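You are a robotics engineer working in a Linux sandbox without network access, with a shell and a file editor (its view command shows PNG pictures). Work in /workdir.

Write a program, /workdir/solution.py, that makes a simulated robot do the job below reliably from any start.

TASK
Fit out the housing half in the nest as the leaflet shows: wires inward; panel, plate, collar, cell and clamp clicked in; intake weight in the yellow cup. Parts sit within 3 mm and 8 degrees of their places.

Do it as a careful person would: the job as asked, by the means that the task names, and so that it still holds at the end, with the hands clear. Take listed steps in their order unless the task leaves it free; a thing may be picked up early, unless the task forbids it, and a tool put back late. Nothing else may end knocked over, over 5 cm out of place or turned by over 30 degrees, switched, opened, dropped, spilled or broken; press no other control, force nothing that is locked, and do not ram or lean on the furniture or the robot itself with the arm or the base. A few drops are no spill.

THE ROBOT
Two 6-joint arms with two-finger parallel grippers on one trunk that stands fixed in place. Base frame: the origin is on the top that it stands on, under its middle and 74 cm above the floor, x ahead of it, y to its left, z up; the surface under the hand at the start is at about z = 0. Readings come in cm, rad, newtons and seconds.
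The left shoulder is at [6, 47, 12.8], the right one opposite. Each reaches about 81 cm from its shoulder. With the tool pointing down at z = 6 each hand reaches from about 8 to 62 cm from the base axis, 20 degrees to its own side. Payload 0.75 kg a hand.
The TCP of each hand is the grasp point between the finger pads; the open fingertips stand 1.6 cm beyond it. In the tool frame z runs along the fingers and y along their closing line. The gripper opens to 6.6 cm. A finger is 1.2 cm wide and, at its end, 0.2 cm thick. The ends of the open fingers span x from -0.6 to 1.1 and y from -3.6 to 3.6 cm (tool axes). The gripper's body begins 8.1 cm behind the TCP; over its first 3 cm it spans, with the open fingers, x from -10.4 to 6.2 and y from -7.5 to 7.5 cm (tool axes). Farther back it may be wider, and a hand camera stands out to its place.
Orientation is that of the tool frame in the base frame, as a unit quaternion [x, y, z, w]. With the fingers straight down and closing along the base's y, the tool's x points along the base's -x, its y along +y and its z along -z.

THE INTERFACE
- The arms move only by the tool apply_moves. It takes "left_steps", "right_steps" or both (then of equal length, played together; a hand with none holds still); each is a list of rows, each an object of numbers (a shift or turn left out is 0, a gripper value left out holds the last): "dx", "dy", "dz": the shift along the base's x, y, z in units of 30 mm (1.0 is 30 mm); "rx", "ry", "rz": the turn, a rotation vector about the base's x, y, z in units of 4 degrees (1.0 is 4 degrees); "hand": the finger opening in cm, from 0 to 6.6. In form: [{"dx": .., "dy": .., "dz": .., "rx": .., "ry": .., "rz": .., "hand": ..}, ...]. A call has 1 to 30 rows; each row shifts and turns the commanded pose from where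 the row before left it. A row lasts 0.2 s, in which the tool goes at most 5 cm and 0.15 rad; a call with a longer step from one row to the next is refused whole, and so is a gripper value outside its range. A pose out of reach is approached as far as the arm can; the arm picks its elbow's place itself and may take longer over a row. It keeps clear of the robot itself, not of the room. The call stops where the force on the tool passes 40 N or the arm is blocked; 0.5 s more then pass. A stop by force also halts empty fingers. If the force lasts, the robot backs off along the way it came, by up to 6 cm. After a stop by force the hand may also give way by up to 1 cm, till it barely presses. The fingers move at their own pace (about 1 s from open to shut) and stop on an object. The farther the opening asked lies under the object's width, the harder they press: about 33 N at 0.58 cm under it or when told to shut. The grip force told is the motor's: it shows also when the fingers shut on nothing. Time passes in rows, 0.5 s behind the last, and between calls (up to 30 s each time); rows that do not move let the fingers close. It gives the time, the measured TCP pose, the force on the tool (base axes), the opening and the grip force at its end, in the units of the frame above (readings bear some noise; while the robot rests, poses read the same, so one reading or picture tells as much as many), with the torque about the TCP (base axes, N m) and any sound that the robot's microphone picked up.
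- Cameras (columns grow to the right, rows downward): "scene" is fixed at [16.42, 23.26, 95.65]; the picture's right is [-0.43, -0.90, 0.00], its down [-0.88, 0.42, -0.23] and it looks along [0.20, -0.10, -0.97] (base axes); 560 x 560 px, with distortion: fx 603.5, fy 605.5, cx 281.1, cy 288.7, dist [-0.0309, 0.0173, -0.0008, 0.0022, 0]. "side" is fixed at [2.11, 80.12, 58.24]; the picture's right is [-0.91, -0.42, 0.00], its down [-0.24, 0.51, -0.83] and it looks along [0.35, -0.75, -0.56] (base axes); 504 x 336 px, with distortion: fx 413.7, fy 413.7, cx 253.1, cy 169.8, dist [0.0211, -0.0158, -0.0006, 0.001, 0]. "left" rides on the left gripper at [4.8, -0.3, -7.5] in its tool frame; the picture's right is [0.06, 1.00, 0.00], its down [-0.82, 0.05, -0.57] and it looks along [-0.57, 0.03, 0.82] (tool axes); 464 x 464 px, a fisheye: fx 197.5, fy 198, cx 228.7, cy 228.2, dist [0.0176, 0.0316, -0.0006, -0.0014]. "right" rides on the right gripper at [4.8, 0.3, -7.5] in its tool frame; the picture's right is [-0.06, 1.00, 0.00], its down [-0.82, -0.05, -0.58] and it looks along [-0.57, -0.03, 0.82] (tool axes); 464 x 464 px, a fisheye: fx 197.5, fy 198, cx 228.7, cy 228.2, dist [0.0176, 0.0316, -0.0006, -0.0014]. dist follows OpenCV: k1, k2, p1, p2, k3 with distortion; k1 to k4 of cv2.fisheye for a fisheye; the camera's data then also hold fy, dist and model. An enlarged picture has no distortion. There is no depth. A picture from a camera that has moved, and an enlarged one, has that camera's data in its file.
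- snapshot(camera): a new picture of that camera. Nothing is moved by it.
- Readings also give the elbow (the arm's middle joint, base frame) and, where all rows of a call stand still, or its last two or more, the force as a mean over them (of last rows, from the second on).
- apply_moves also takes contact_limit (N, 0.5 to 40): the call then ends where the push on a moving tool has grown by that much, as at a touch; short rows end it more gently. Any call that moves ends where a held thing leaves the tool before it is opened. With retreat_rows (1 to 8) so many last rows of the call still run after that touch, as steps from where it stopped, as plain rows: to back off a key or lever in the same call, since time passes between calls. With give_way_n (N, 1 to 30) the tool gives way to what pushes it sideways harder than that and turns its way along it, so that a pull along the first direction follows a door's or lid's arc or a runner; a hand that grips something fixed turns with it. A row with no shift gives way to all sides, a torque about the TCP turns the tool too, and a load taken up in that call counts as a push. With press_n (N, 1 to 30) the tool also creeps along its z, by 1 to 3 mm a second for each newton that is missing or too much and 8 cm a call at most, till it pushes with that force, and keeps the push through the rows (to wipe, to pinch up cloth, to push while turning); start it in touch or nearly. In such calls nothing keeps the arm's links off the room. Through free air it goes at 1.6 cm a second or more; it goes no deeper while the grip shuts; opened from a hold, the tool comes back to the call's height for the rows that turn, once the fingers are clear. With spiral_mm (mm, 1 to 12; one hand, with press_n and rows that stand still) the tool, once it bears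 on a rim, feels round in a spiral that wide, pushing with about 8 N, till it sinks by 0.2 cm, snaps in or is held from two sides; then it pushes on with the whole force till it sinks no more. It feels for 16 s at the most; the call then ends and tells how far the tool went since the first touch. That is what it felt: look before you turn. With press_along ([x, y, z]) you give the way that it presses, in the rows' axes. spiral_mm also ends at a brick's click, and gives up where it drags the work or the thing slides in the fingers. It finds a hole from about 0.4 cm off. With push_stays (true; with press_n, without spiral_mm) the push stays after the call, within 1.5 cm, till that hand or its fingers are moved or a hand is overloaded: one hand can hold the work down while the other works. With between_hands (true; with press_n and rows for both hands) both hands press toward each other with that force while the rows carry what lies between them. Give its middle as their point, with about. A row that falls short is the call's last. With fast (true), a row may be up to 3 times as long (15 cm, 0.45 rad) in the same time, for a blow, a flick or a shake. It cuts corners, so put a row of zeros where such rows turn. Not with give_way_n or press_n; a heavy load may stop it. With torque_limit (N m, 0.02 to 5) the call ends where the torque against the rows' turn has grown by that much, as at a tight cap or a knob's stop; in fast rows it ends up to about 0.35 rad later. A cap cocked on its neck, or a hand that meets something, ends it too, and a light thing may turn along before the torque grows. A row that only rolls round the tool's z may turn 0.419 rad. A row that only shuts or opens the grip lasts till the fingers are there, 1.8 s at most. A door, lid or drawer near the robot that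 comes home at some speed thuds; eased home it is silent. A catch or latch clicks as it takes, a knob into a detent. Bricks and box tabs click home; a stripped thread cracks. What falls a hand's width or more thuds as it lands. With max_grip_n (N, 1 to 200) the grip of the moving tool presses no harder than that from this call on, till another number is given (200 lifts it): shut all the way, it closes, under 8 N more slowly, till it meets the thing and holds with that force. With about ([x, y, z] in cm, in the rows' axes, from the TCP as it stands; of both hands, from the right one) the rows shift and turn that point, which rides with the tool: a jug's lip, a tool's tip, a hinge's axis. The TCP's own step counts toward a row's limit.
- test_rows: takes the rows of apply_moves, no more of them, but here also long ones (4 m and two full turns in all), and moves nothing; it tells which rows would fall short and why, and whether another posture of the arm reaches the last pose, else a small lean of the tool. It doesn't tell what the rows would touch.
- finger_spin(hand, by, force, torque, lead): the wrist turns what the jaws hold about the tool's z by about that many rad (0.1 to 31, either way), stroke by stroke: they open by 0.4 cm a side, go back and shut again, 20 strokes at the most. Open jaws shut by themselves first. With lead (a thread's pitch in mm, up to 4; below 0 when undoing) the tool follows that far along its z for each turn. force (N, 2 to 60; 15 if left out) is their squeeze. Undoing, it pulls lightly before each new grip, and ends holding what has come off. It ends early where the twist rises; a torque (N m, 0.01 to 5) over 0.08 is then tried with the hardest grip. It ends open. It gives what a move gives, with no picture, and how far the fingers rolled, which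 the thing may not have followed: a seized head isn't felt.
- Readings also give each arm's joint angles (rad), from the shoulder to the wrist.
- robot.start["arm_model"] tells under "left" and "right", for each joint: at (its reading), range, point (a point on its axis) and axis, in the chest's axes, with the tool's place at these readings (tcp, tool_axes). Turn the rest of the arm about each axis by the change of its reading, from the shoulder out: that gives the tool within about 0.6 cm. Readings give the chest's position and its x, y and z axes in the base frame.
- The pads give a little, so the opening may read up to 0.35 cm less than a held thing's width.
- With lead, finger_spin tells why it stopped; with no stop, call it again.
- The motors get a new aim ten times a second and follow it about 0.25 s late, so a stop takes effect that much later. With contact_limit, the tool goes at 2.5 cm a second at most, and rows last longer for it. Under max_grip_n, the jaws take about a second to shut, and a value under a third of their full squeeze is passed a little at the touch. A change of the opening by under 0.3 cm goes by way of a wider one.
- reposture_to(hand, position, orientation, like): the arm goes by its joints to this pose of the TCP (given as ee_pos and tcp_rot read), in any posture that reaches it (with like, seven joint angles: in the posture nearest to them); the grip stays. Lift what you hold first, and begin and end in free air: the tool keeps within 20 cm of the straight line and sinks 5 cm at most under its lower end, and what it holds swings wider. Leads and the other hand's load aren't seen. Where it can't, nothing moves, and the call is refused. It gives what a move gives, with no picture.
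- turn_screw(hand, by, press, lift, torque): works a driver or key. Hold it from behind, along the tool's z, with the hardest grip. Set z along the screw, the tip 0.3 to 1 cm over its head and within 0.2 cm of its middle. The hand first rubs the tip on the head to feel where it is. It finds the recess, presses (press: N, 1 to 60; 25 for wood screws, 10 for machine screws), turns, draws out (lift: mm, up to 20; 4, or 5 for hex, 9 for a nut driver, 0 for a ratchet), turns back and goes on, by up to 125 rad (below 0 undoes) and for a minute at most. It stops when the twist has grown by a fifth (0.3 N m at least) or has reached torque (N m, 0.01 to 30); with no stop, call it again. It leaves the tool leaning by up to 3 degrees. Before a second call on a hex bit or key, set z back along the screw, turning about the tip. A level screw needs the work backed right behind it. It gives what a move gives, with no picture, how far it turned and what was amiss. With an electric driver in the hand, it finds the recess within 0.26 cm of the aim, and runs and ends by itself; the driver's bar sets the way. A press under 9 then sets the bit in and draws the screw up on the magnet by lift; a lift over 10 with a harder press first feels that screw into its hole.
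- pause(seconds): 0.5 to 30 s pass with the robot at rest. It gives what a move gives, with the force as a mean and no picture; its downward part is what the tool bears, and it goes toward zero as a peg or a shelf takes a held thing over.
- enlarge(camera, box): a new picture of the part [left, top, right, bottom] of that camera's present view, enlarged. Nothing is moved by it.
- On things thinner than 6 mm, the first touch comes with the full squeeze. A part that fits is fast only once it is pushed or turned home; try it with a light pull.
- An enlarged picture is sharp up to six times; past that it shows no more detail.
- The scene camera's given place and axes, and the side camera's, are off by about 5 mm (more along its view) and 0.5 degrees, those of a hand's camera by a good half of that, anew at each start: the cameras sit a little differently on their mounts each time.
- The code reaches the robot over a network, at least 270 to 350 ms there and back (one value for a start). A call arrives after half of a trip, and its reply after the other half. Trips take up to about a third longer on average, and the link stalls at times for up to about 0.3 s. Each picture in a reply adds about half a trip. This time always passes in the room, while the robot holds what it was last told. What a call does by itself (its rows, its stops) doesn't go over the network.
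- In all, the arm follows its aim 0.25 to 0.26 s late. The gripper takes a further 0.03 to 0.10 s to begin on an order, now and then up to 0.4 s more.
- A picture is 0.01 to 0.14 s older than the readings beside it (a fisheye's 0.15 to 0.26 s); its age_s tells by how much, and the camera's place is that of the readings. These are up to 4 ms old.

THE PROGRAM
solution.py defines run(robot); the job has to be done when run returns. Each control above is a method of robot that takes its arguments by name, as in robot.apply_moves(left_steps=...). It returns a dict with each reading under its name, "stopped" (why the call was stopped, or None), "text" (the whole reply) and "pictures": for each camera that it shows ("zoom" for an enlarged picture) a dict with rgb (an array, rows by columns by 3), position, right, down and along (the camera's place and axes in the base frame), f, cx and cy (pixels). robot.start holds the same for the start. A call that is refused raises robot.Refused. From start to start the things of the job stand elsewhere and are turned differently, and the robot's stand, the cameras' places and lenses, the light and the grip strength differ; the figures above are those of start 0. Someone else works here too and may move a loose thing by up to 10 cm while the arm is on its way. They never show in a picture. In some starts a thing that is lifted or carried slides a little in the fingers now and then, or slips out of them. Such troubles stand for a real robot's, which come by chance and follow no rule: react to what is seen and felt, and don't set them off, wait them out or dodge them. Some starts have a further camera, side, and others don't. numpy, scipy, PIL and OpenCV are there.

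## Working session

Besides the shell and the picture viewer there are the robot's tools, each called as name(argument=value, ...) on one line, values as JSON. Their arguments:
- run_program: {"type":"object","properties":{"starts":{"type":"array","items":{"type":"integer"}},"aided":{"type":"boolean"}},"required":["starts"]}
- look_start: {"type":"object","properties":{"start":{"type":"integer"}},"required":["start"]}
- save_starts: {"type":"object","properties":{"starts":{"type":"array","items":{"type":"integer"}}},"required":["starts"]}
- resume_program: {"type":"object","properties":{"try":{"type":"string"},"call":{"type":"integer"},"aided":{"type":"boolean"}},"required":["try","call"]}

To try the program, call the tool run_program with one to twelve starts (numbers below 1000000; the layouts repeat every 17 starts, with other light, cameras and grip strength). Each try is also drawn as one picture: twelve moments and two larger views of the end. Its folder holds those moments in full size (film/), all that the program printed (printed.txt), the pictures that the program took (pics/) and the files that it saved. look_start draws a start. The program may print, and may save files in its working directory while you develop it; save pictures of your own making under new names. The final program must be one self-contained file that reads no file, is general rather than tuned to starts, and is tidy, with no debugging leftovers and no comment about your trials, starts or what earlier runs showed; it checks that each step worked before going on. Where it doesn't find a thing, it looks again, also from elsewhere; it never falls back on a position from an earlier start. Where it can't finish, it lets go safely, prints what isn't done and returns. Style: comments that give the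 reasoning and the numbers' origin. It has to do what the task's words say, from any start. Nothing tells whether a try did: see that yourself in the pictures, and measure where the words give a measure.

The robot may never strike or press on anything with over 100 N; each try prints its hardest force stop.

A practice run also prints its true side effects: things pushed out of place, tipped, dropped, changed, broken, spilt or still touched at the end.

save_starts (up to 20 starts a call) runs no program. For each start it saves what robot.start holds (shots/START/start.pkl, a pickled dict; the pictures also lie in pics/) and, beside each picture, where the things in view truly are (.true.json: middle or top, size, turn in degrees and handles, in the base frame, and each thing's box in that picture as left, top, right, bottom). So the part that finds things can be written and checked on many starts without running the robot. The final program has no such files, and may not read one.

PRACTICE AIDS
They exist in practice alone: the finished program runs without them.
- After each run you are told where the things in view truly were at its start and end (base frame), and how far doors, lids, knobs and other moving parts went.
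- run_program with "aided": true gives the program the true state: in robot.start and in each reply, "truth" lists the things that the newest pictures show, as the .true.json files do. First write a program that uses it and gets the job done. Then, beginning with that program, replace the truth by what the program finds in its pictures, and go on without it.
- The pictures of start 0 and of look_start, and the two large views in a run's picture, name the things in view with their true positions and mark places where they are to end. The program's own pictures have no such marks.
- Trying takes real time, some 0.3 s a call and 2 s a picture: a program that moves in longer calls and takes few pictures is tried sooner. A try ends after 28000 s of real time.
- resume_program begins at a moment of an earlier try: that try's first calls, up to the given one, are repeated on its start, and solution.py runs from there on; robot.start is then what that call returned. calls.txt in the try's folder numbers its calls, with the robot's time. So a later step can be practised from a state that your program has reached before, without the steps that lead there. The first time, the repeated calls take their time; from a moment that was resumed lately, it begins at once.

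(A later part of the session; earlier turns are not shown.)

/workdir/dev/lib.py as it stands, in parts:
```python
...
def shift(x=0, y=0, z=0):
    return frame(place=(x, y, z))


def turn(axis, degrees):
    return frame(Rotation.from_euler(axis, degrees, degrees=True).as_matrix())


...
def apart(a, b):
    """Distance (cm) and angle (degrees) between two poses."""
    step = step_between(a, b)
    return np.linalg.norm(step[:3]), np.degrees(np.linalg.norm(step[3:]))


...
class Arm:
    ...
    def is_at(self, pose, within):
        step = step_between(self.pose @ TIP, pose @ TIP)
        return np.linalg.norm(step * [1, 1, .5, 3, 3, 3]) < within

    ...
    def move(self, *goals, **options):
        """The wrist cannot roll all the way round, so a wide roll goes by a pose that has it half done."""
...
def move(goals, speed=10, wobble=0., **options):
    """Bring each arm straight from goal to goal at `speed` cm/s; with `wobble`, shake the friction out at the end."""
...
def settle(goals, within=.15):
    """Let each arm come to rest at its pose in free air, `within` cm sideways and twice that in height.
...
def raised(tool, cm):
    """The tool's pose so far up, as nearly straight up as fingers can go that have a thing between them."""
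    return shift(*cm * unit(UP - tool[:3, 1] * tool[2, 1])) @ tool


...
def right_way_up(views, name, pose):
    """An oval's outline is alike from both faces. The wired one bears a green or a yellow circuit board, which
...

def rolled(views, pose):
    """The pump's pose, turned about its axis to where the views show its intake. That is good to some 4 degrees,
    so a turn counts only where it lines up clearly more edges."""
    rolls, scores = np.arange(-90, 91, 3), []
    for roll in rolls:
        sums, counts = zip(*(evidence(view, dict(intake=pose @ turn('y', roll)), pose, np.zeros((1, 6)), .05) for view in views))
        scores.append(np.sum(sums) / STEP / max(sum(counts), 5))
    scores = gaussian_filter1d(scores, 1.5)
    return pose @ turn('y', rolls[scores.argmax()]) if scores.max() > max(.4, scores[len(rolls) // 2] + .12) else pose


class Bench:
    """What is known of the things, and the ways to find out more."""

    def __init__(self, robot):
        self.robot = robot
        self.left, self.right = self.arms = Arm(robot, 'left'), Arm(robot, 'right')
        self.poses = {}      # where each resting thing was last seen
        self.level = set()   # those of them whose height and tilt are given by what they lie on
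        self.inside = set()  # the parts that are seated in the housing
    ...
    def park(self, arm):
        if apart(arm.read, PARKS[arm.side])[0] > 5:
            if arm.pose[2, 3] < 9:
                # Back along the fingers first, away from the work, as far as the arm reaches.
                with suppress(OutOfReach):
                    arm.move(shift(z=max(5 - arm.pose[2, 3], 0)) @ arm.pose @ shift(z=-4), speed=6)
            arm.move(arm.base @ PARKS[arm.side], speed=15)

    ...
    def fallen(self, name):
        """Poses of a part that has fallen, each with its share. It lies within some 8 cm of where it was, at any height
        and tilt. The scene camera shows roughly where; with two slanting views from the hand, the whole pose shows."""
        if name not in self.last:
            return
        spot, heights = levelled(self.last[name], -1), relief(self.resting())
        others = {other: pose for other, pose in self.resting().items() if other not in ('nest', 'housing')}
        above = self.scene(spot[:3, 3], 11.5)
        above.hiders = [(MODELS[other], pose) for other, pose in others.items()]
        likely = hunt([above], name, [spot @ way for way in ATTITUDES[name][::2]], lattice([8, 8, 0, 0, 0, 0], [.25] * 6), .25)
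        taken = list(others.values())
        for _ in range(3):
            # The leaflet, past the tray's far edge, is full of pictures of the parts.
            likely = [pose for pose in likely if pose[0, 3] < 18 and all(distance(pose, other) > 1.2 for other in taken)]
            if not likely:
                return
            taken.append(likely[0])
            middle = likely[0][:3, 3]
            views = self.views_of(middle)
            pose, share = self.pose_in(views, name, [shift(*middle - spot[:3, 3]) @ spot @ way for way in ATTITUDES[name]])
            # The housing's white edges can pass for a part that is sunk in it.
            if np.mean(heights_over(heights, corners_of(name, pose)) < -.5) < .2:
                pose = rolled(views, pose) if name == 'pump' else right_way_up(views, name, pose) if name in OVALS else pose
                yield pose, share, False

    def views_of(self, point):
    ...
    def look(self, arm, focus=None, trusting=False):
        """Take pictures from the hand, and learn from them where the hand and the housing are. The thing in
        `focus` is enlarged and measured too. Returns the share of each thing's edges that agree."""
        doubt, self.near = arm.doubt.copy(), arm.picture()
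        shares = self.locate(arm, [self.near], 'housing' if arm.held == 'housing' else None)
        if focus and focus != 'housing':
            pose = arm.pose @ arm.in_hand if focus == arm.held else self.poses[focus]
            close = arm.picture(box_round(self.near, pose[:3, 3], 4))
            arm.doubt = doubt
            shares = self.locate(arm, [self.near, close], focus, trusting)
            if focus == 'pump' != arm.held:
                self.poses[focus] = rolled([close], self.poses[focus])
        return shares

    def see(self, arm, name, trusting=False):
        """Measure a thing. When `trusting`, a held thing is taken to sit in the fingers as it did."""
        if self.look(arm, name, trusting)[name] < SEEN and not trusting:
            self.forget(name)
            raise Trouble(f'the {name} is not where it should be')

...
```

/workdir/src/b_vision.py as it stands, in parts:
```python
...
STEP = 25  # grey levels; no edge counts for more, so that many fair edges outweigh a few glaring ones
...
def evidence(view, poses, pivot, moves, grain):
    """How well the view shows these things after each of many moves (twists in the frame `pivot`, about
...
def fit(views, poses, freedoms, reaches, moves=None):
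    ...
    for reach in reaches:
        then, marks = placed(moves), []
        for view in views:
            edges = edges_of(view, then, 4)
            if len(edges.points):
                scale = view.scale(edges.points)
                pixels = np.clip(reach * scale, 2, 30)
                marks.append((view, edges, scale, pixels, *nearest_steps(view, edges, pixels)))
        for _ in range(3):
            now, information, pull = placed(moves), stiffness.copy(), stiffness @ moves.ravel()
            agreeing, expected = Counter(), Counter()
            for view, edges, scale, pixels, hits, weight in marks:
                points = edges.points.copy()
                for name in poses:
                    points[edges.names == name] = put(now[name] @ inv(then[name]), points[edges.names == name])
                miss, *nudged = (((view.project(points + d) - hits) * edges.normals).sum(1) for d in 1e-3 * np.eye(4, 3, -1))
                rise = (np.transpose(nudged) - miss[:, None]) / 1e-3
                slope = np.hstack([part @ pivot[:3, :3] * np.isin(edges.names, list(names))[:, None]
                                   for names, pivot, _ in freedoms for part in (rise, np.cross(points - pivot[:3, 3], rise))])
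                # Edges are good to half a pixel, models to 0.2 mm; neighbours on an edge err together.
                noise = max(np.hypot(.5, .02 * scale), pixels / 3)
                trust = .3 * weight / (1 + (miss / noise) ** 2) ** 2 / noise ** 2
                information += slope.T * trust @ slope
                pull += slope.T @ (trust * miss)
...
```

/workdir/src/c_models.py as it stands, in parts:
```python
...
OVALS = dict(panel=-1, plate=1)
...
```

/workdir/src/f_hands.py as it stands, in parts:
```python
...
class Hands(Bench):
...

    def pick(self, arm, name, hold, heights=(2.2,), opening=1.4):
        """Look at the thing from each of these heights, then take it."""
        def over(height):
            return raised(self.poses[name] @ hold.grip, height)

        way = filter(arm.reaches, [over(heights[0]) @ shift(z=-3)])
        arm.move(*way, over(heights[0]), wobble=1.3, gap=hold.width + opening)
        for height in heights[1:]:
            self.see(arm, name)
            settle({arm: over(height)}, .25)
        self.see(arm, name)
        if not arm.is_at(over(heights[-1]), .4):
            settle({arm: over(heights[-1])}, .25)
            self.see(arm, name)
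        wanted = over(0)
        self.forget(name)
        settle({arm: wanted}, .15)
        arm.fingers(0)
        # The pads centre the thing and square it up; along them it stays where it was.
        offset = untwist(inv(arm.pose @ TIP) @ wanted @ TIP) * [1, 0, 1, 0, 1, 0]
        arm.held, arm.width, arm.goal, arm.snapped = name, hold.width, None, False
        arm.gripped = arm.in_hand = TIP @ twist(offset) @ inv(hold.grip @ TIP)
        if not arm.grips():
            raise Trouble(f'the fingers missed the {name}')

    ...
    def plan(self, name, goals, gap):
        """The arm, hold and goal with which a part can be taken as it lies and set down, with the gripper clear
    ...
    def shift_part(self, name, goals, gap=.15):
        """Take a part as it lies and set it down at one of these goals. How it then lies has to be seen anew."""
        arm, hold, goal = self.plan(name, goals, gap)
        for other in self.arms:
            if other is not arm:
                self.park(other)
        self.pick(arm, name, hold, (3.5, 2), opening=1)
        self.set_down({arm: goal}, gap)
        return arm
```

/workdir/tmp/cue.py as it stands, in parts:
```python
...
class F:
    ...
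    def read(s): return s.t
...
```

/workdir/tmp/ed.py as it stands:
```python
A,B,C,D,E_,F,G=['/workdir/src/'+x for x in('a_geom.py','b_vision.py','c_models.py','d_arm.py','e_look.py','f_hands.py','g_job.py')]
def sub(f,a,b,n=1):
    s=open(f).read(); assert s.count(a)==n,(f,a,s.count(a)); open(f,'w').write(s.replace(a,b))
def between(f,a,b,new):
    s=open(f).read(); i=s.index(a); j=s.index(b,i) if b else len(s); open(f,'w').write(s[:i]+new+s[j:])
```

```bash
cd /workdir && python3 - <<'E'
exec(open('tmp/ed.py').read())
between(E_,"def rolled","class Bench",'''def rolled(view, pose):
    """The pump's pose, turned about its axis to where a close view shows its intake. That is good to some 4 degrees,
    so a turn counts only where it lines up clearly more edges."""
    rolls = np.arange(-90, 91, 3)
    found = [evidence(view, dict(intake=pose @ turn('y', roll)), pose, np.zeros((1, 6)), .05) for roll in rolls]
    scores = gaussian_filter1d([score[0] / STEP / max(count, 5) for score, count in found], 1.5)
    return pose @ turn('y', rolls[scores.argmax()]) if scores.max() > max(.4, scores[len(rolls) // 2] + .12) else pose


''')
sub(E_,"""                pose = rolled(views, pose) if name == 'pump' else right_way_up(views, name, pose) if name in OVALS else pose
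                yield pose, share, False
""","""                yield right_way_up(views, name, pose) if name in OVALS else pose, share, False
""")
sub(E_,"rolled([close], ","rolled(close, ")
between(F,"    def pick(self","        wanted = over(0)",'''    def approach(self, arm, name, hold, height, opening):
        """Bring the open fingers this high over a hold, and look at the thing from there."""
        over = raised(self.poses[name] @ hold.grip, height)
        if not arm.is_at(over, .6):
            arm.move(*filter(arm.reaches, [over @ shift(z=-3)]), over, wobble=1.3, gap=hold.width + opening)
            self.see(arm, name)

    def pick(self, arm, name, hold, heights=(2.2,), opening=1.4):
        """Look at the thing from each of these heights, then take it."""
        def over(height):
            return raised(self.poses[name] @ hold.grip, height)

        self.approach(arm, name, hold, heights[0], opening)
        for height in heights[1:]:
            settle({arm: over(height)}, .25)
            self.see(arm, name)
        if not arm.is_at(over(heights[-1]), .4):
            settle({arm: over(heights[-1])}, .25)
            self.see(arm, name)
''')
between(F,"        arm, hold, goal = self.plan(name, goals, gap)","        self.pick(arm, name, hold, (3.5, 2)",'''        for _ in range(3):
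            pose, (arm, hold, goal) = self.poses[name], self.plan(name, goals, gap)
            self.park(self.left if arm is self.right else self.right)
            self.approach(arm, name, hold, 3.5, 1)
            # Seen from so near, it may turn out to need another hold.
            if apart(pose, self.poses[name])[1] < 10:
                break
''')
E
sed -n '/def approach/,/def let_go/p' src/f_hands.py
```

```text
    def approach(self, arm, name, hold, height, opening):
        """Bring the open fingers this high over a hold, and look at the thing from there."""
        over = raised(self.poses[name] @ hold.grip, height)
        if not arm.is_at(over, .6):
            arm.move(*filter(arm.reaches, [over @ shift(z=-3)]), over, wobble=1.3, gap=hold.width + opening)
            self.see(arm, name)

    def pick(self, arm, name, hold, heights=(2.2,), opening=1.4):
        """Look at the thing from each of these heights, then take it."""
        def over(height):
            return raised(self.poses[name] @ hold.grip, height)

        self.approach(arm, name, hold, heights[0], opening)
        for height in heights[1:]:
            settle({arm: over(height)}, .25)
            self.see(arm, name)
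        if not arm.is_at(over(heights[-1]), .4):
            settle({arm: over(heights[-1])}, .25)
            self.see(arm, name)
        wanted = over(0)
        self.forget(name)
        settle({arm: wanted}, .15)
        arm.fingers(0)
        # The pads centre the thing and square it up; along them it stays where it was.
        offset = untwist(inv(arm.pose @ TIP) @ wanted @ TIP) * [1, 0, 1, 0, 1, 0]
        arm.held, arm.width, arm.goal, arm.snapped = name, hold.width, None, False
        arm.gripped = arm.in_hand = TIP @ twist(offset) @ inv(hold.grip @ TIP)
        if not arm.grips():
            raise Trouble(f'the fingers missed the {name}')

    def let_go(self, arm, wider=.8):
```

```bash
cd /workdir && wc -l src/*.py dev/tail.py tmp/main.py && cat tmp/main.py && cat dev/tail.py
```

```text
   67 src/a_geom.py
  319 src/b_vision.py
  198 src/c_models.py
  261 src/d_arm.py
  305 src/e_look.py
  188 src/f_hands.py
  322 src/g_job.py
  135 dev/tail.py
    4 tmp/main.py
 1799 total
def main(robot):
    rng=rng_of(robot)
    DROPS[rng.choice(['pump','collar'])]=[rng.uniform(1.5,17)]
    whole(robot,6,upto='pump')
# ---- dev harness: records replies, logs fits
import pickle, copy, time, sys, os
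np.set_printoptions(precision=2,suppress=True,linewidth=200)
def show(T): return np.r_[T[:3,3],Rotation.from_matrix(T[:3,:3]).as_euler('xyz',degrees=True)].round(2)
LOG=[]; FITS=[]; N=[0]
def say(*a):
    LOG.append(f'{N[0]:3d} '+' '.join(str(x) for x in a))
def strip(r):
    r=dict(r); r['pictures']={k:{kk:vv for kk,vv in p.items() if kk!='rgb'} for k,p in (r.get('pictures') or {}).items()}; return r
class Rec:
    def __init__(s,robot): s.r=robot; s.start=robot.start; s.Refused=robot.Refused; s.calls=[('start',{},strip(robot.start))]
    def __getattr__(s,name):
        def call(**kw):
            N[0]+=1
            try: r=getattr(s.r,name)(**kw)
            except s.Refused as e: say('REFUSED',e); s.calls.append((name,kw,str(e))); raise
            s.calls.append((name,kw,strip(r)))
            if name not in('snapshot','enlarge'):
                extra=[l for l in r['text'].split('\n') if l.strip() and not l.startswith(('t:','left_','right_','chest','left joints allow','right joints allow'))]
                if extra or r['stopped']: say('TEXT',r['stopped'],' | '.join(extra)[:300])
            return r
        return call
_fit=fit
def fit(views,poses,freedoms,reaches,moves=None):
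    m=_fit(views,poses,freedoms,reaches,moves)
    FITS.append((N[0],','.join(list(f.names)[0] for f in freedoms),[copy.copy(v) for v in views],dict(m.poses)) if 'REPLAY' in globals() else 0)
    back=inv(m.poses['nest']) if len(poses)>1 and 'nest' in poses else np.eye(4); out=[]
    for f,v in zip(freedoms,m.moves):
        n='nest' if 'nest' in f.names else list(f.names)[0]
        out.append(f"{n} {m.shares[n]:.2f}/{m.counts[n]} "+str(np.r_[v[:3],np.degrees(v[3:])].round(2) if n in('nest','finger') else show(back@m.poses[n])))
    say('fit',len(FITS)-1,f'v{len(views)}',' | '.join(out))
    return m
_settle=settle
def settle(goals,*a,**k):
    n=N[0]; _settle(goals,*a,**k); say('settle',N[0]-n,*[step_between(g,s.pose)[:3] for s,g in goals.items()])
_fingers=Arm.fingers
def fingers(s,gap,**k):
    _fingers(s,gap,**k); say('fingers',s.side,round(gap,2),'->',s.gap,'tip',show(s.pose@TIP@DOWN))
Arm.fingers=fingers
_run=run
_print=print
def print(*a): say('PRINT',*a); 'REPLAY' in globals() or _print(*a)
def run(robot):
    rec=Rec(robot) if 'REPLAY' not in globals() else robot
    try: main(rec)
    except Exception:
        import traceback; say(traceback.format_exc()); _print(traceback.format_exc()[-300:])
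    finally:
        if 'REPLAY' not in globals():
            pickle.dump(rec.calls,open('calls.pkl','wb')); open('log.txt','w').write('\n'.join(LOG)+'\n')

def peek(j,*points,r=5):
    for p in points: j.scene(np.array(p,float),r)

_press=Arm.press
def press(s,goal,newtons,*a,**k):
    r=_press(s,goal,newtons,*a,**k); say('press',newtons,s.snapped,'off',step_between(goal,s.pose)[:3],'F',s.force); return r
Arm.press=press
def watch(j,P=None,r=7):
    if P is None:
        j.right.move(hand(-2,-32,22,yaw=85,lean=-20),hand(0,-21,12,yaw=85,lean=-25),speed=15,wobble=1); j.rv=j.right.picture(); j.rv.pose=j.right.pose@j.right.mount; return
    j.right.picture(box_round(j.rv,np.array(P,float),r))

JOBS=[]
_init=Job.__init__
def init(s,r): _init(s,r); JOBS.append(s)
Job.__init__=init

def save_state(j,k):
    if 'REPLAY' in globals(): return
    def clean(d): return {a:b for a,b in d.items() if a not in('robot','left','right','arms','wide','rv','near')}
    wide=copy.copy(j.wide); wide.channels={}; wide.hiders=[]
    pickle.dump((k,N[0],clean(j.__dict__),[clean(a.__dict__) for a in j.arms],wide.__dict__),open(f'state_{N[0]}.pkl','wb'))
def load_state(robot,path):
    k,n,d,arms,wide=pickle.load(open(path,'rb')); N[0]=n
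    j=Job.__new__(Job); j.__dict__.update(d); j.robot=robot; j.arms=[]
    for a in arms:
        arm=Arm.__new__(Arm); arm.__dict__.update(a); arm.robot=robot; j.arms.append(arm)
    j.left,j.right=j.arms=tuple(j.arms); j.wide=View.__new__(View); j.wide.__dict__.update(wide)
    if 'REPLAY' not in globals(): open('first','w').write(str(n))
    return j,k
_attempt=attempt
def attempt(j,step):
    say('STEP',step.__name__); ok=_attempt(j,step)
    if ok and step.__name__ not in('seat_housing','finish'): save_state(j,step.__name__)
    return ok
_faults=Job.faults
def faults(j):
    r=_faults(j); print('faults',r); return r
Job.faults=faults
def whole(robot,tries=None,upto=None):
    global ORDER
    if upto: ORDER=ORDER[:ORDER.index(upto)+1]; Job.faults=lambda j:[]
    global ATTEMPTS; ATTEMPTS=tries or ATTEMPTS
    try: _run(robot)
    finally:
        j=JOBS[-1]; j.scene(); peek(j,(-2,-9,0),(0,5,0),r=8)
def rest(j,names):
    try:
        for n in names:
            if not all(attempt(j,s) for s in STEPS[n]): break
        else: j.faults()
    finally:
        attempt(j,Job.finish); j.scene(); peek(j,(-2,-9,0),(0,5,0),r=8)

# induced slips: DROPS[name] = list of path lengths (cm) into a carry
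DROPS={}; CARRY=[0]
_carry=Hands.carry
def carry(j,arms,*a):
    CARRY[0]=all(x.goal is None for x in arms)
    try: _carry(j,arms,*a)
    finally: CARRY[0]=0
Hands.carry=carry
_drive=drive
def drive(routes,gap=None,**o):
    for arm,aims in routes.items():
        if CARRY[0] and DROPS.get(arm.held):
            run=np.cumsum([np.linalg.norm((b-a)[:3,3]) for a,b in zip([arm.aim]+aims,aims)])
            k=np.searchsorted(run,DROPS[arm.held][0])
            if k<len(aims)-18*(len(aims)>20):
                DROPS[arm.held].pop(0); name=arm.held
                _drive({a:r[:k+1] for a,r in routes.items()},gap,**o); at=arm.pose@arm.in_hand
                _drive({arm:[arm.aim]*2},arm.gap+.5); r=arm.robot.pause(seconds=.5)
                t=[t for t in r.get('truth') or [] if name in t['name'].split()[-2:]]
                print('DROP',name,'from',show(at)[:3].round(1),*[f"to {(np.array(x['centre'])-[35.5,10,3]).round(1)} {x['yaw']+90:.0f} t{x['tilt']}" for x in t[:1]])
                raise Trouble('induced')
            DROPS[arm.held][0]-=run[-1]
    _drive(routes,gap,**o)
_plan=Hands.plan
def plan(j,name,goals,gap):
    say('plan',name,show(j.poses[name])); pickle.dump((name,j.poses,j.inside,goals),open(f'plan_{N[0]}.pkl','wb')) if 'REPLAY' not in globals() else 0
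    arm,hold,goal=_plan(j,name,goals,gap); a,b=j.poses[name]@hold.grip,goal@hold.grip
    say('plan',arm.side,hold.width,'tip',(hold.grip@TIP)[:3,3].round(1),'slant',round(slant(a)),round(slant(b)),'goal',show(goal).round(0)); return arm,hold,goal
Hands.plan=plan
def rng_of(robot): return np.random.default_rng(int(abs(robot.start['left_ee_pos'][0])*100+abs(robot.start['pictures']['scene']['position'][0])*1000))
```

```bash
cd /workdir && cat src/f_hands.py
```

```text
# ---------------------------------------------------------------- handling
# A hold is the tool's pose in a thing's frame, the thing's width between the pads, how much less firm it is than
# the best, and how far (cm) the thing may be carried with it.
Hold = namedtuple('Hold', 'grip width cost far', defaults=[0, np.inf])
# The holds for fitting. They keep the fingertips out of the housing's pockets and off the wires and tubes. The lean
# lets the camera see past the fingers, brings the far cradles within reach and parts the hands on pump and collar.
USUAL = dict(housing=Hold(hand(-7.5, 1.27, -1.1, -2.8), 1.5), cell=Hold(hand(0, -.3, .35, 90), 5.04),
             pump=Hold(hand(0, 2.2, -.35, 90, 25), 2.42), collar=Hold(hand(0, .2, .6, -90, 25), 1.7),
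             clamp=Hold(hand(0, .2, .5, -90, 25), 3.6), weight=Hold(hand(0, 2.3, -.3, -90), .6),
             panel=Hold(hand(.4, 0, 1.25, 180, 25), .57), plate=Hold(hand(.4, 0, 1.25, 180, 25), .47))
PALE = 'collar', 'panel', 'plate'
SLANT = 53  # degrees; at more, the hand's camera comes as low as the fingertips


def holds(points, yaw, width, lean, depths, turns=(np.eye(4),), asides=(0,)):
    """Holds round these points, with the fingertips so deep past them and their middle so far aside. They face either
    way, lean by up to `lean` degrees, and come in each of these turns. What is listed first is firmest."""
    return [Hold(turned @ shift(*point) @ turn('ZY', (way, leant)) @ hand(.3 + aside, 0, -depth), width,
                 3 * (depths[0] - depth) + .3 * points.index(point) + abs(aside))
            for point in points for way in (yaw, yaw - 180) for leant in range(-lean, lean + 1, 5) for depth in depths
            for turned in turns for aside in asides]


def oval_holds(name):
    """By the faces, by the ends, or across the middle. To stand up an oval that lies flat, the hand takes it by the ends
    and slants by 45 degrees, so that only a corner of each fingertip gets low enough. Across the middle, a finger
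    pinches the wires; that serves only to shift an oval whose end lies against something."""
    across = holds([(x, 0, 0) for x in (0, -.7, .7, -1.3, 1.3, -1.9, 1.9)], 0, 3.35, 15, (.15, 0), [turn('x', 90), turn('x', -90)])
    return (holds([(0, 0, 1.25)], 0, USUAL[name].width, 50, (0,)) + holds([(0, 0, 0)], 90, 5.64, 140, (.4, .2, .1), asides=(0, -.4, .4))
            + [hold._replace(cost=hold.cost + 5, far=3.5) for hold in across])


# The holds for picking up a part that has fallen.
HOLDS = dict(
    cell=holds([(x, 0, 0) for x in (0, -1, 1)], 0, 1.43, 30, (.4, .2)) + holds([(0, 0, 0)], 90, 5.04, 25, (-.1, -.35)),
    pump=holds([(0, y, 0) for y in (2.2, 1.2, .2)], 90, 2.42, 25, (.4, .2), [turn('y', roll) for roll in range(-90, 91, 10)]),
    collar=holds([(0, 0, 0)], 90, 1.7, 25, (-.6,)) + holds([(-.2, 0, 0)], 0, 2.55, 90, (.4, .2)),
    clamp=holds([(0, 0, .5)], 90, 3.6, 140, (.3, 0, -.3)),
    weight=holds([(0, y, 0) for y in (2, 1.2, 2.6)], 90, .62, 25, (.35,)) + holds([(0, 0, 0)], 90, 1.44, 15, (.3, 0, -.25)),
    **{name: oval_holds(name) for name in OVALS})


class Hands(Bench):
    """Picking up, carrying and setting down."""

    def relief(self, without):
        return relief({name: pose for name, pose in self.resting().items() if name != without})

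    def approach(self, arm, name, hold, height, opening):
        """Bring the open fingers this high over a hold, and look at the thing from there."""
        over = raised(self.poses[name] @ hold.grip, height)
        if not arm.is_at(over, .6):
            arm.move(*filter(arm.reaches, [over @ shift(z=-3)]), over, wobble=1.3, gap=hold.width + opening)
            self.see(arm, name)

    def pick(self, arm, name, hold, heights=(2.2,), opening=1.4):
        """Look at the thing from each of these heights, then take it."""
        def over(height):
            return raised(self.poses[name] @ hold.grip, height)

        self.approach(arm, name, hold, heights[0], opening)
        for height in heights[1:]:
            settle({arm: over(height)}, .25)
            self.see(arm, name)
        if not arm.is_at(over(heights[-1]), .4):
            settle({arm: over(heights[-1])}, .25)
            self.see(arm, name)
        wanted = over(0)
        self.forget(name)
        settle({arm: wanted}, .15)
        arm.fingers(0)
        # The pads centre the thing and square it up; along them it stays where it was.
        offset = untwist(inv(arm.pose @ TIP) @ wanted @ TIP) * [1, 0, 1, 0, 1, 0]
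        arm.held, arm.width, arm.goal, arm.snapped = name, hold.width, None, False
        arm.gripped = arm.in_hand = TIP @ twist(offset) @ inv(hold.grip @ TIP)
        if not arm.grips():
            raise Trouble(f'the fingers missed the {name}')

    def let_go(self, arm, wider=.8):
        """Open a little, so as not to shove what stands near, and rise from the thing."""
        self.last[arm.held], arm.held = arm.pose @ arm.in_hand, None
        arm.fingers(arm.width + wider)
        self.withdraw(arm)

    def withdraw(self, arm):
        with suppress(OutOfReach):
            arm.move(raised(arm.pose, 4.5), speed=5)

    def place(self, name):
        return PLACES[name] if name in ('housing', 'weight') else self.poses['housing'] @ PLACES[name]

    def over(self, arm, height, x=0, y=0):
        """The tool's pose that has the held thing so high over where it is bound for, and so far aside."""
        # The collar's flange has to pass the inner end of its seat, and the right hand skids 1.4 mm that way as it presses.
        goal = shift(.22 * (arm.held == 'collar')) @ self.place(arm.held) if arm.goal is None else arm.goal
        return shift(x, y, height) @ goal @ inv(arm.in_hand)

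    def carry(self, arms, clear, *way):
        """Lift what the arms hold to the height `clear` over where it is bound for, and take it along a way
        of (height, x, y) from there."""
        rises = {arm: self.over(arm, clear)[2, 3] - arm.pose[2, 3] for arm in arms}
        if max(rises.values()) > .2:
            with suppress(OutOfReach):
                move({arm: [shift(z=max(rise, 0)) @ arm.pose] for arm, rise in rises.items()}, speed=5)
        move({arm: [self.over(arm, *point) for point in way] for arm in arms}, speed=6, wobble=1.3)

    def bring(self, arms, heights, within=.1):
        """Lower what the arms hold by stages, with a look before each."""
        for height in heights:
            for arm in arms:
                if not arm.grips():
                    raise Trouble(f'the {arm.held} has left the fingers')
                if arm.goal is None:
                    # Over the white housing a white part shows too few edges to be measured anew.
                    self.see(arm, arm.held, trusting=arm.held in PALE)
                else:
                    self.look(arm, arm.held)
            settle({arm: self.over(arm, height) for arm in arms}, within if height == heights[-1] else .2)

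    def set_down(self, goals, gap=.15):
        """Take what each of these arms holds to a pose, and let it go this high over it."""
        arms = list(goals)
        for arm in arms:
            arm.goal = goals[arm]
        now, goal = arm.pose @ arm.in_hand, arm.goal
        slotted = arm.held in OVALS and bool(goal[2, 2] > .9)
        if distance(now, goal) < 1.5 and apart(now, goal)[1] < 20:
            self.carry(arms, 1.3, [1.3])
            self.bring(arms, (1.2 if slotted else gap,))
        else:
            # 4 cm over the housing's rim, the longest part clears all that is fitted.
            clear = max(4, min(now[2, 3] + 2.5, 5)) - goal[2, 3]
            self.carry(arms, clear, [clear], [2.4])
            self.bring(arms, (1.5, 1.2) if slotted else (1.5, gap))
        for aside in (0, .2, -.2, .4, -.4) * slotted:
            # The cradle's slot is only 2 mm wider than an oval, and one that meets a rib stays 8 mm high.
            settle({arm: self.over(arm, 1.2, 0, aside)}, .1)
            arm.press(self.over(arm, 0, 0, aside), 1)
            if (arm.pose @ arm.in_hand - goal)[2, 3] < .5:
                break
        for arm in arms[::-1]:
            self.let_go(arm)

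    def lower(self, arm):
        """Set the held thing down on whatever is straight under it."""
        heights, corners = self.relief(arm.held), corners_of(arm.held, arm.pose @ arm.in_hand)
        fall = min(heights_over(heights, corners).min(), room(heights, arm.pose, arm.gap + .8)) - .2
        if fall > 0:
            arm.move(shift(z=-fall) @ arm.pose, speed=3)
        self.let_go(arm)

    def plan(self, name, goals, gap):
        """The arm, hold and goal with which a part can be taken as it lies and set down, with the gripper clear
        of all else at both ends and as upright as may be. Each goal comes with a cost."""
        pose, heights, plans = self.poses[name], self.relief(name), []
        for hold in HOLDS[name]:
            start = pose @ hold.grip
            if slant(start) < SLANT and (spare := min(room(heights, start, hold.width + way) for way in (0, 1, 1.3))) > 0:
                for cost, goal in goals:
                    end = goal @ hold.grip
                    if distance(pose, goal) < hold.far and slant(end) < SLANT \
                            and room(heights, shift(z=gap) @ end, hold.width + .8) > .05:
                        # A hand that slants by 30 degrees is as unwelcome as 2 mm less room or a half turn.
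                        cost += (slant(start) ** 2 + slant(end) ** 2) / 1000 + apart(start, end)[1] / 200
                        hidden = inv(hold.grip)[0, 3] < -1
                        plans.append((cost + hold.cost + hidden - 4 * min(spare, .3), hold, goal))
        for _, hold, goal in sorted(plans, key=lambda plan: plan[0]):
            ends = pose @ hold.grip, goal @ hold.grip
            for arm in self.arms:
                if all(arm.reaches(shift(z=z) @ end) for z in (4.5, 0) for end in ends) \
                        and abs(arm.solve(ends[0])[0][5] - arm.solve(ends[1])[0][5]) < 3:
                    return arm, hold, goal
        raise Trouble(f'the {name} lies out of the fingers\' reach')

    def shift_part(self, name, goals, gap=.15):
        """Take a part as it lies and set it down at one of these goals. How it then lies has to be seen anew."""
        for _ in range(3):
            pose, (arm, hold, goal) = self.poses[name], self.plan(name, goals, gap)
            self.park(self.left if arm is self.right else self.right)
            self.approach(arm, name, hold, 3.5, 1)
            # Seen from so near, it may turn out to need another hold.
            if apart(pose, self.poses[name])[1] < 10:
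                break
        self.pick(arm, name, hold, (3.5, 2), opening=1)
        self.set_down({arm: goal}, gap)
        return arm
```

```bash
cd /workdir && cat src/g_job.py
```

```text
# ---------------------------------------------------------------- the job
# The table beside the board, where the housing came from, is free for standing the clamp up.
SPARE = shift(-7, 21, TABLE)


class Job(Hands):
    """The leaflet's steps. Each can be taken up again from whatever state a mishap has left."""
    again = 0  # how often the present step has gone wrong

    def begin(self):
        """Find the nest, and let each hand learn its camera's place and its own error over the bare board."""
        self.park(self.right)
        self.park(self.left)
        self.find_nest()
        self.find('housing')
        for arm, y in ((self.right, -9), (self.left, -3)):
            arm.move(hand(-9, 2 * y + 15 * (arm is self.left), 20), hand(-9, y, 6.5), speed=15, wobble=1.3)
            self.calibrate(arm)
            self.look(arm)
            if arm is self.right:
                self.park(arm)
        self.withdraw(self.left)

    def homes(self, name):
        """Where a part can be put to be taken afresh, each with a cost."""
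        if name == 'clamp':
            return [(cost, SPARE @ shift(z=height) @ turn('ZX', (yaw, tilt))) for yaw in range(-180, 180, 30)
                    for cost, height, tilt in ((0, .9, 0), (8, .8, 90), (8, .8, -90))]
        if name == 'pump':
            return [(abs(roll) / 5, CRADLES[name] @ turn('y', roll)) for roll in (0, -30, 30, -60, 60)]
        if name in OVALS:
            # Once the panel is fitted, its cradle serves the plate too. Where the hand has no room to slant, an oval is
            # first laid on the table beside the tray, which is just within its wires' reach.
            cradles = [(0, CRADLES[name])] + [(1, CRADLES['panel'])] * ('panel' in self.inside)
            return cradles + [(8, shift(7.5, 14.4, TABLE + .35) @ turn('x', tilt)) for tilt in (90, -90)] + self.flat_spots(name)
        return [(0, CRADLES[name])]

    def flat_spots(self, name):
        """The three nearest places where an oval can lie flat with room for a finger at each end."""
        pose, heights, found = self.poses[name], self.relief(name), []
        flat = levelled(pose, 0) @ turn('x', 90 * np.sign(pose[2, 1]))
        for move in sorted(lattice([3, 3, 0, 0, 0, 0], [.6] * 6), key=np.linalg.norm)[9:]:
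            under = heights_over(heights, corners_of(name, twist(move) @ flat))
            spot = shift(*move[:2], .07 - under.min()) @ flat
            # Nothing stands higher under it than what bears most of it.
            if np.quantile(under, .35) < under.min() + .1 and room(heights, hand(*spot[:3, 3], heading(spot) + 90), 6.6 + .6) > .2:
                found.append((12 + np.linalg.norm(move), spot))
        return found[:3]

    def handy(self, name):
        """Whether a part lies so that it can be taken with its usual hold."""
        pose, hold = self.poses[name], USUAL[name]
        if name in ('pump', 'collar'):
            # Both hands have to fit, and the tube must not be strained.
            cm, degrees = apart(pose, CRADLES[name])
            return cm < 1.4 and degrees < 16 if name == 'pump' else cm < 1.8 and degrees < 20
        tool = pose @ hold.grip
        return (pose[2, 2] > np.cos(np.radians(25)) and room(self.relief(name), tool, hold.width + 1.4) > .05
                and self.left.reaches(tool) and self.left.reaches(shift(z=4.5) @ tool))

    def present(self, name):
        """Find a part if it is not known, and put it back the right way up if it lies awkwardly."""
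        for _ in range(4):
            if name not in self.poses:
                self.find(name)
            pose = self.poses[name]
            if name in ('cell', 'collar'):
                # Round, so any side may count as the top.
                self.poses[name] = pose @ turn('x', -np.degrees(np.arctan2(pose[2, 1], pose[2, 2])))
            if name == 'clamp' and abs(heading(pose)) > 90:
                # Alike from both ends, so the nearer way round will do.
                self.poses[name] = pose @ turn('z', 180)
            if self.handy(name):
                return
            self.shift_part(name, self.homes(name))
        raise Trouble(f'the {name} will not lie so that it can be taken')

    def fetch(self, arm, name, *heights):
        if arm.held != name:
            self.present(name)
            if self.again and not any(other.held for other in self.arms):
                # A mishap, or putting it right, may have pulled at the housing by the wires.
                self.seat_housing()
            for other in self.arms:
                if other is not arm and not other.held:
                    self.park(other)
            self.pick(arm, name, USUAL[name], *heights)

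    def click(self, arm):
        """A part snaps in under some 5 N; the second push is for one that rubs."""
        name = arm.held
        for newtons in (9, 14):
            if not arm.snapped:
                arm.press(self.over(arm, 0), newtons)
        if not arm.snapped:
            raise Trouble(f'the {name} did not click in')
        self.let_go(arm)
        if not arm.snapped:
            self.poses[name] = self.last[name]
            raise Trouble(f'the {name} has sprung out again')
        self.inside.add(name)

    def housing_sits(self, pose):
        """Barrel and handle are within 2.5 mm of their places, and no corner rides on a stop."""
        points = np.array([(0, 0, 0), (-6, 0, 0), (0, -10, 0), (0, 10, 0), (-13, 8, 0)])
        off = put(pose, points) - points
        return np.linalg.norm(off[:2, :2], axis=1).max() < .25 and off[:, 2].max() < .35

    def check_housing(self):
        """A look from the left hand, which leaves the housing's height open."""
        arm = self.left
        if distance(arm.pose, shift(-3)) > 16:
            arm.move(hand(-5, 3, 7, -40), speed=12)
        self.level.discard('housing')
        self.see(arm, 'housing')
        if self.housing_sits(self.poses['housing']):
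            self.expect('housing', levelled(self.poses['housing'], 0))
        return 'housing' in self.level

    def seat_housing(self):
        """A push can drive the light housing up the stops' chamfers, so this is done again after each part."""
        arm = self.left
        if not arm.held:
            if 'housing' not in self.poses:
                self.find('housing')
            near = distance(self.poses['housing'], PLACES['housing']) < 1.5
            if near and self.check_housing():
                return
            self.pick(arm, 'housing', USUAL['housing'], (4, 2.5) if near else (8, 2.5), 2.5)
        cm, degrees = apart(arm.pose @ arm.in_hand, PLACES['housing'])
        if cm < 1 and degrees < 4:
            self.carry([arm], .6, [.6], [.4])
            self.bring([arm], (.3,))
        else:
            self.carry([arm], 4.5, [4.5], [3])
            self.bring([arm], (2.2, 1.5), .15)
        arm.move(self.over(arm, 0), speed=3, wobble=1)
        self.let_go(arm, 2)
        self.poses['housing'] = self.last['housing']
        if not self.check_housing():
            raise Trouble('the housing does not sit in the nest')

    def seat(self, name, clear, way, heights, *looks):
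        arm = self.left
        if name not in self.inside:
            self.fetch(arm, name, *looks)
            self.carry([arm], clear, *way)
            if name in OVALS:
                # The way ends outside the housing, over the brown board, where a slide in the fingers shows.
                self.see(arm, name)
                way = [way[-1][:1], [2]]
                if self.again:
                    # Wires that have got across the slot are drawn back inward.
                    way[:1] = [7, 0, 4 * OVALS[name]], [3.5, 0, 3 * OVALS[name]]
                arm.move(*(self.over(arm, *point) for point in way), speed=6, wobble=1.3)
            self.bring([arm], heights)
            self.click(arm)

    def seat_cell(self):
        self.seat('cell', 4, ([4], [2.5]), (1.6, .8))

    def seat_collar(self):
        """A short tube ties the collar to the pump, so a hand takes each and they travel together."""
        left, right = self.arms
        if 'collar' not in self.inside:
            if not (left.held and right.held):
                self.put_back()
                self.present('pump')
                self.last['collar'] = self.poses['pump'] @ inv(CRADLES['pump']) @ CRADLES['collar']
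                self.present('collar')
                self.fetch(left, 'pump')
                right.move(shift(0, -14, 11) @ CRADLES['collar'] @ USUAL['collar'].grip, speed=15)
                self.pick(right, 'collar', USUAL['collar'])
            self.forget('weight')
            self.carry(self.arms, 5, [5], [2.8])
            self.bring(self.arms, (1.8, .9))
            self.click(right)
        if right.pose[1, 3] > -20:
            right.move(shift(0, -10, 8) @ right.pose)
        self.park(right)

    def lay(self, name, cm, gap):
        """A part that does not click is looked at, and lifted into its place again till it lies this near to it."""
        arm = self.left
        for _ in range(4):
            if name not in self.poses or self.look(arm, name)[name] < SEEN:
                self.forget(name)
                self.find(name)
            pose = self.poses[name]
            if name == 'weight':
                pose = self.poses[name] = pose @ turn('y', np.degrees(np.arctan2(pose[2, 0], pose[2, 2])))
            if (np.array(apart(pose, self.place(name))) < [cm, 6]).all():
                return
            arm = self.shift_part(name, [(0, self.place(name))], gap)
            self.expect(name, self.place(name))
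        raise Trouble(f'the {name} does not lie in its place')

    def seat_pump(self):
        """The fingers don't fit into the pump's box, so it is let go 6 mm over its bed."""
        arm = self.left
        if 'pump' not in self.inside:
            if arm.held:
                self.bring([arm], (.6,))
                self.let_go(arm)
                self.expect('pump', self.place('pump'))
            self.lay('pump', .28, .6)
            self.forget('pump')
            self.inside.add('pump')

    def seat_clamp(self):
        self.seat('clamp', 6, ([6], [3.2]), (2.2, 1), (6, 2.5))

    def seat_weight(self):
        """Its tube is so bent that the weight has come down in the cup along with the collar, as a rule."""
        arm = self.left
        self.expect('weight', PLACES['weight'])
        arm.move(shift(z=2) @ arm.pose, shift(z=4) @ PLACES['weight'] @ USUAL['weight'].grip, wobble=1.3, gap=4)
        self.lay('weight', .22, .1)
        self.park(self.right)

    def seat_panel(self):
        """The lamp's wires lie behind the pump's cradle and would catch on its horns. The panel rises as the cell's
        wires slacken, and goes 2.5 cm too far, so that they are drawn over the horns and come down by the housing."""
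        self.seat('panel', 3.2, ([7, 7], [9, 2], [7, -2.5, 2], [3, -2.5, 2]), (1, .5))

    def seat_plate(self):
        self.seat('plate', 3.5, ([3.5, 0, -2.3],), (1, .5))

    def put_back(self):
        """Return what is held to where it can be taken afresh. The light collar cannot drag the pump far."""
        arms = [arm for arm in self.arms if arm.held]
        names = [arm.held for arm in arms]
        if names == ['collar'] and arms[0].goal is None and distance(arms[0].pose, CRADLES['collar']) > 3.5:
            self.lower(arms[0])
        elif arms:
            usual = dict(CRADLES, clamp=SPARE @ shift(z=.9))
            self.set_down({arm: usual[arm.held] if arm.goal is None else arm.goal for arm in arms})
        for name in names:
            self.forget(name)

    def recover(self):
        """After a mishap, see what is still in the fingers. One that has failed three times is put back, for a new hold."""
        for arm in self.arms:
            if arm.held:
                arm.fingers(0)
                if not arm.grips():
                    # What has fallen may have dragged its partner along.
                    if arm.held in ('pump', 'collar'):
                        self.forget('pump')
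                        self.forget('collar')
                    self.let_go(arm)
            elif arm.pose[2, 3] < 4:
                self.withdraw(arm)
        stays = self.left.held == 'housing' or self.left.held == 'pump' and 'collar' in self.inside
        if self.again % 3 == 0 and not stays or any(arm.held and arm.goal is not None for arm in self.arms):
            self.put_back()

    def faults(self):
        """The things that are not in their places, as the scene camera shows it. They are marked to be done anew."""
        seen = self.survey()
        self.poses['housing'], share = seen['housing']
        wrong = set() if share > SEEN and self.housing_sits(self.poses['housing']) else {'housing'}
        for name in ORDER[1:]:
            pose, share = seen.get(name, (np.eye(4), 0))
            cm, degrees = apart(pose, self.place(name))
            if share < (SEEN if name == 'weight' else .6) or cm > .27 or degrees > 7:
                wrong.add(name)
                if name in self.inside:
                    self.inside.remove(name)
                    self.last[name] = self.place(name)
        return [name for name in ORDER if name in wrong]

    def finish(self):
        """Leave nothing in the fingers, and the hands clear."""
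        for arm in self.arms[::-1]:
            if arm.held:
                self.lower(arm)
        for arm in self.arms[::-1]:
            self.park(arm)


ORDER = 'housing', 'cell', 'collar', 'pump', 'clamp', 'weight', 'panel', 'plate'
STEPS = dict(housing=[Job.seat_housing], cell=[Job.seat_cell, Job.seat_housing], collar=[Job.seat_collar],
             pump=[Job.seat_pump, Job.seat_housing], clamp=[Job.seat_clamp, Job.seat_housing], weight=[Job.seat_weight],
             panel=[Job.seat_panel], plate=[Job.seat_plate])
ATTEMPTS = 9


def attempt(job, step):
    for job.again in range(ATTEMPTS):
        try:
            if job.again:
                job.recover()
            step(job)
            return True
        except (Trouble, job.robot.Refused) as trouble:
            print(step.__name__, trouble)
    return False


def work(job):
    """Returns what is left undone."""
    undone = list(ORDER)
    if attempt(job, Job.begin):
        for _ in range(3):
            while undone:
                if not all(attempt(job, step) for step in STEPS[undone[0]]):
                    return undone
                undone.pop(0)
            undone = job.faults()
            if not undone:
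                break
    return undone


def run(robot):
    job = Job(robot)
    undone = work(job)
    attempt(job, Job.finish)
    print('Not done: ' + ', '.join(undone) if undone else 'Done.')
```

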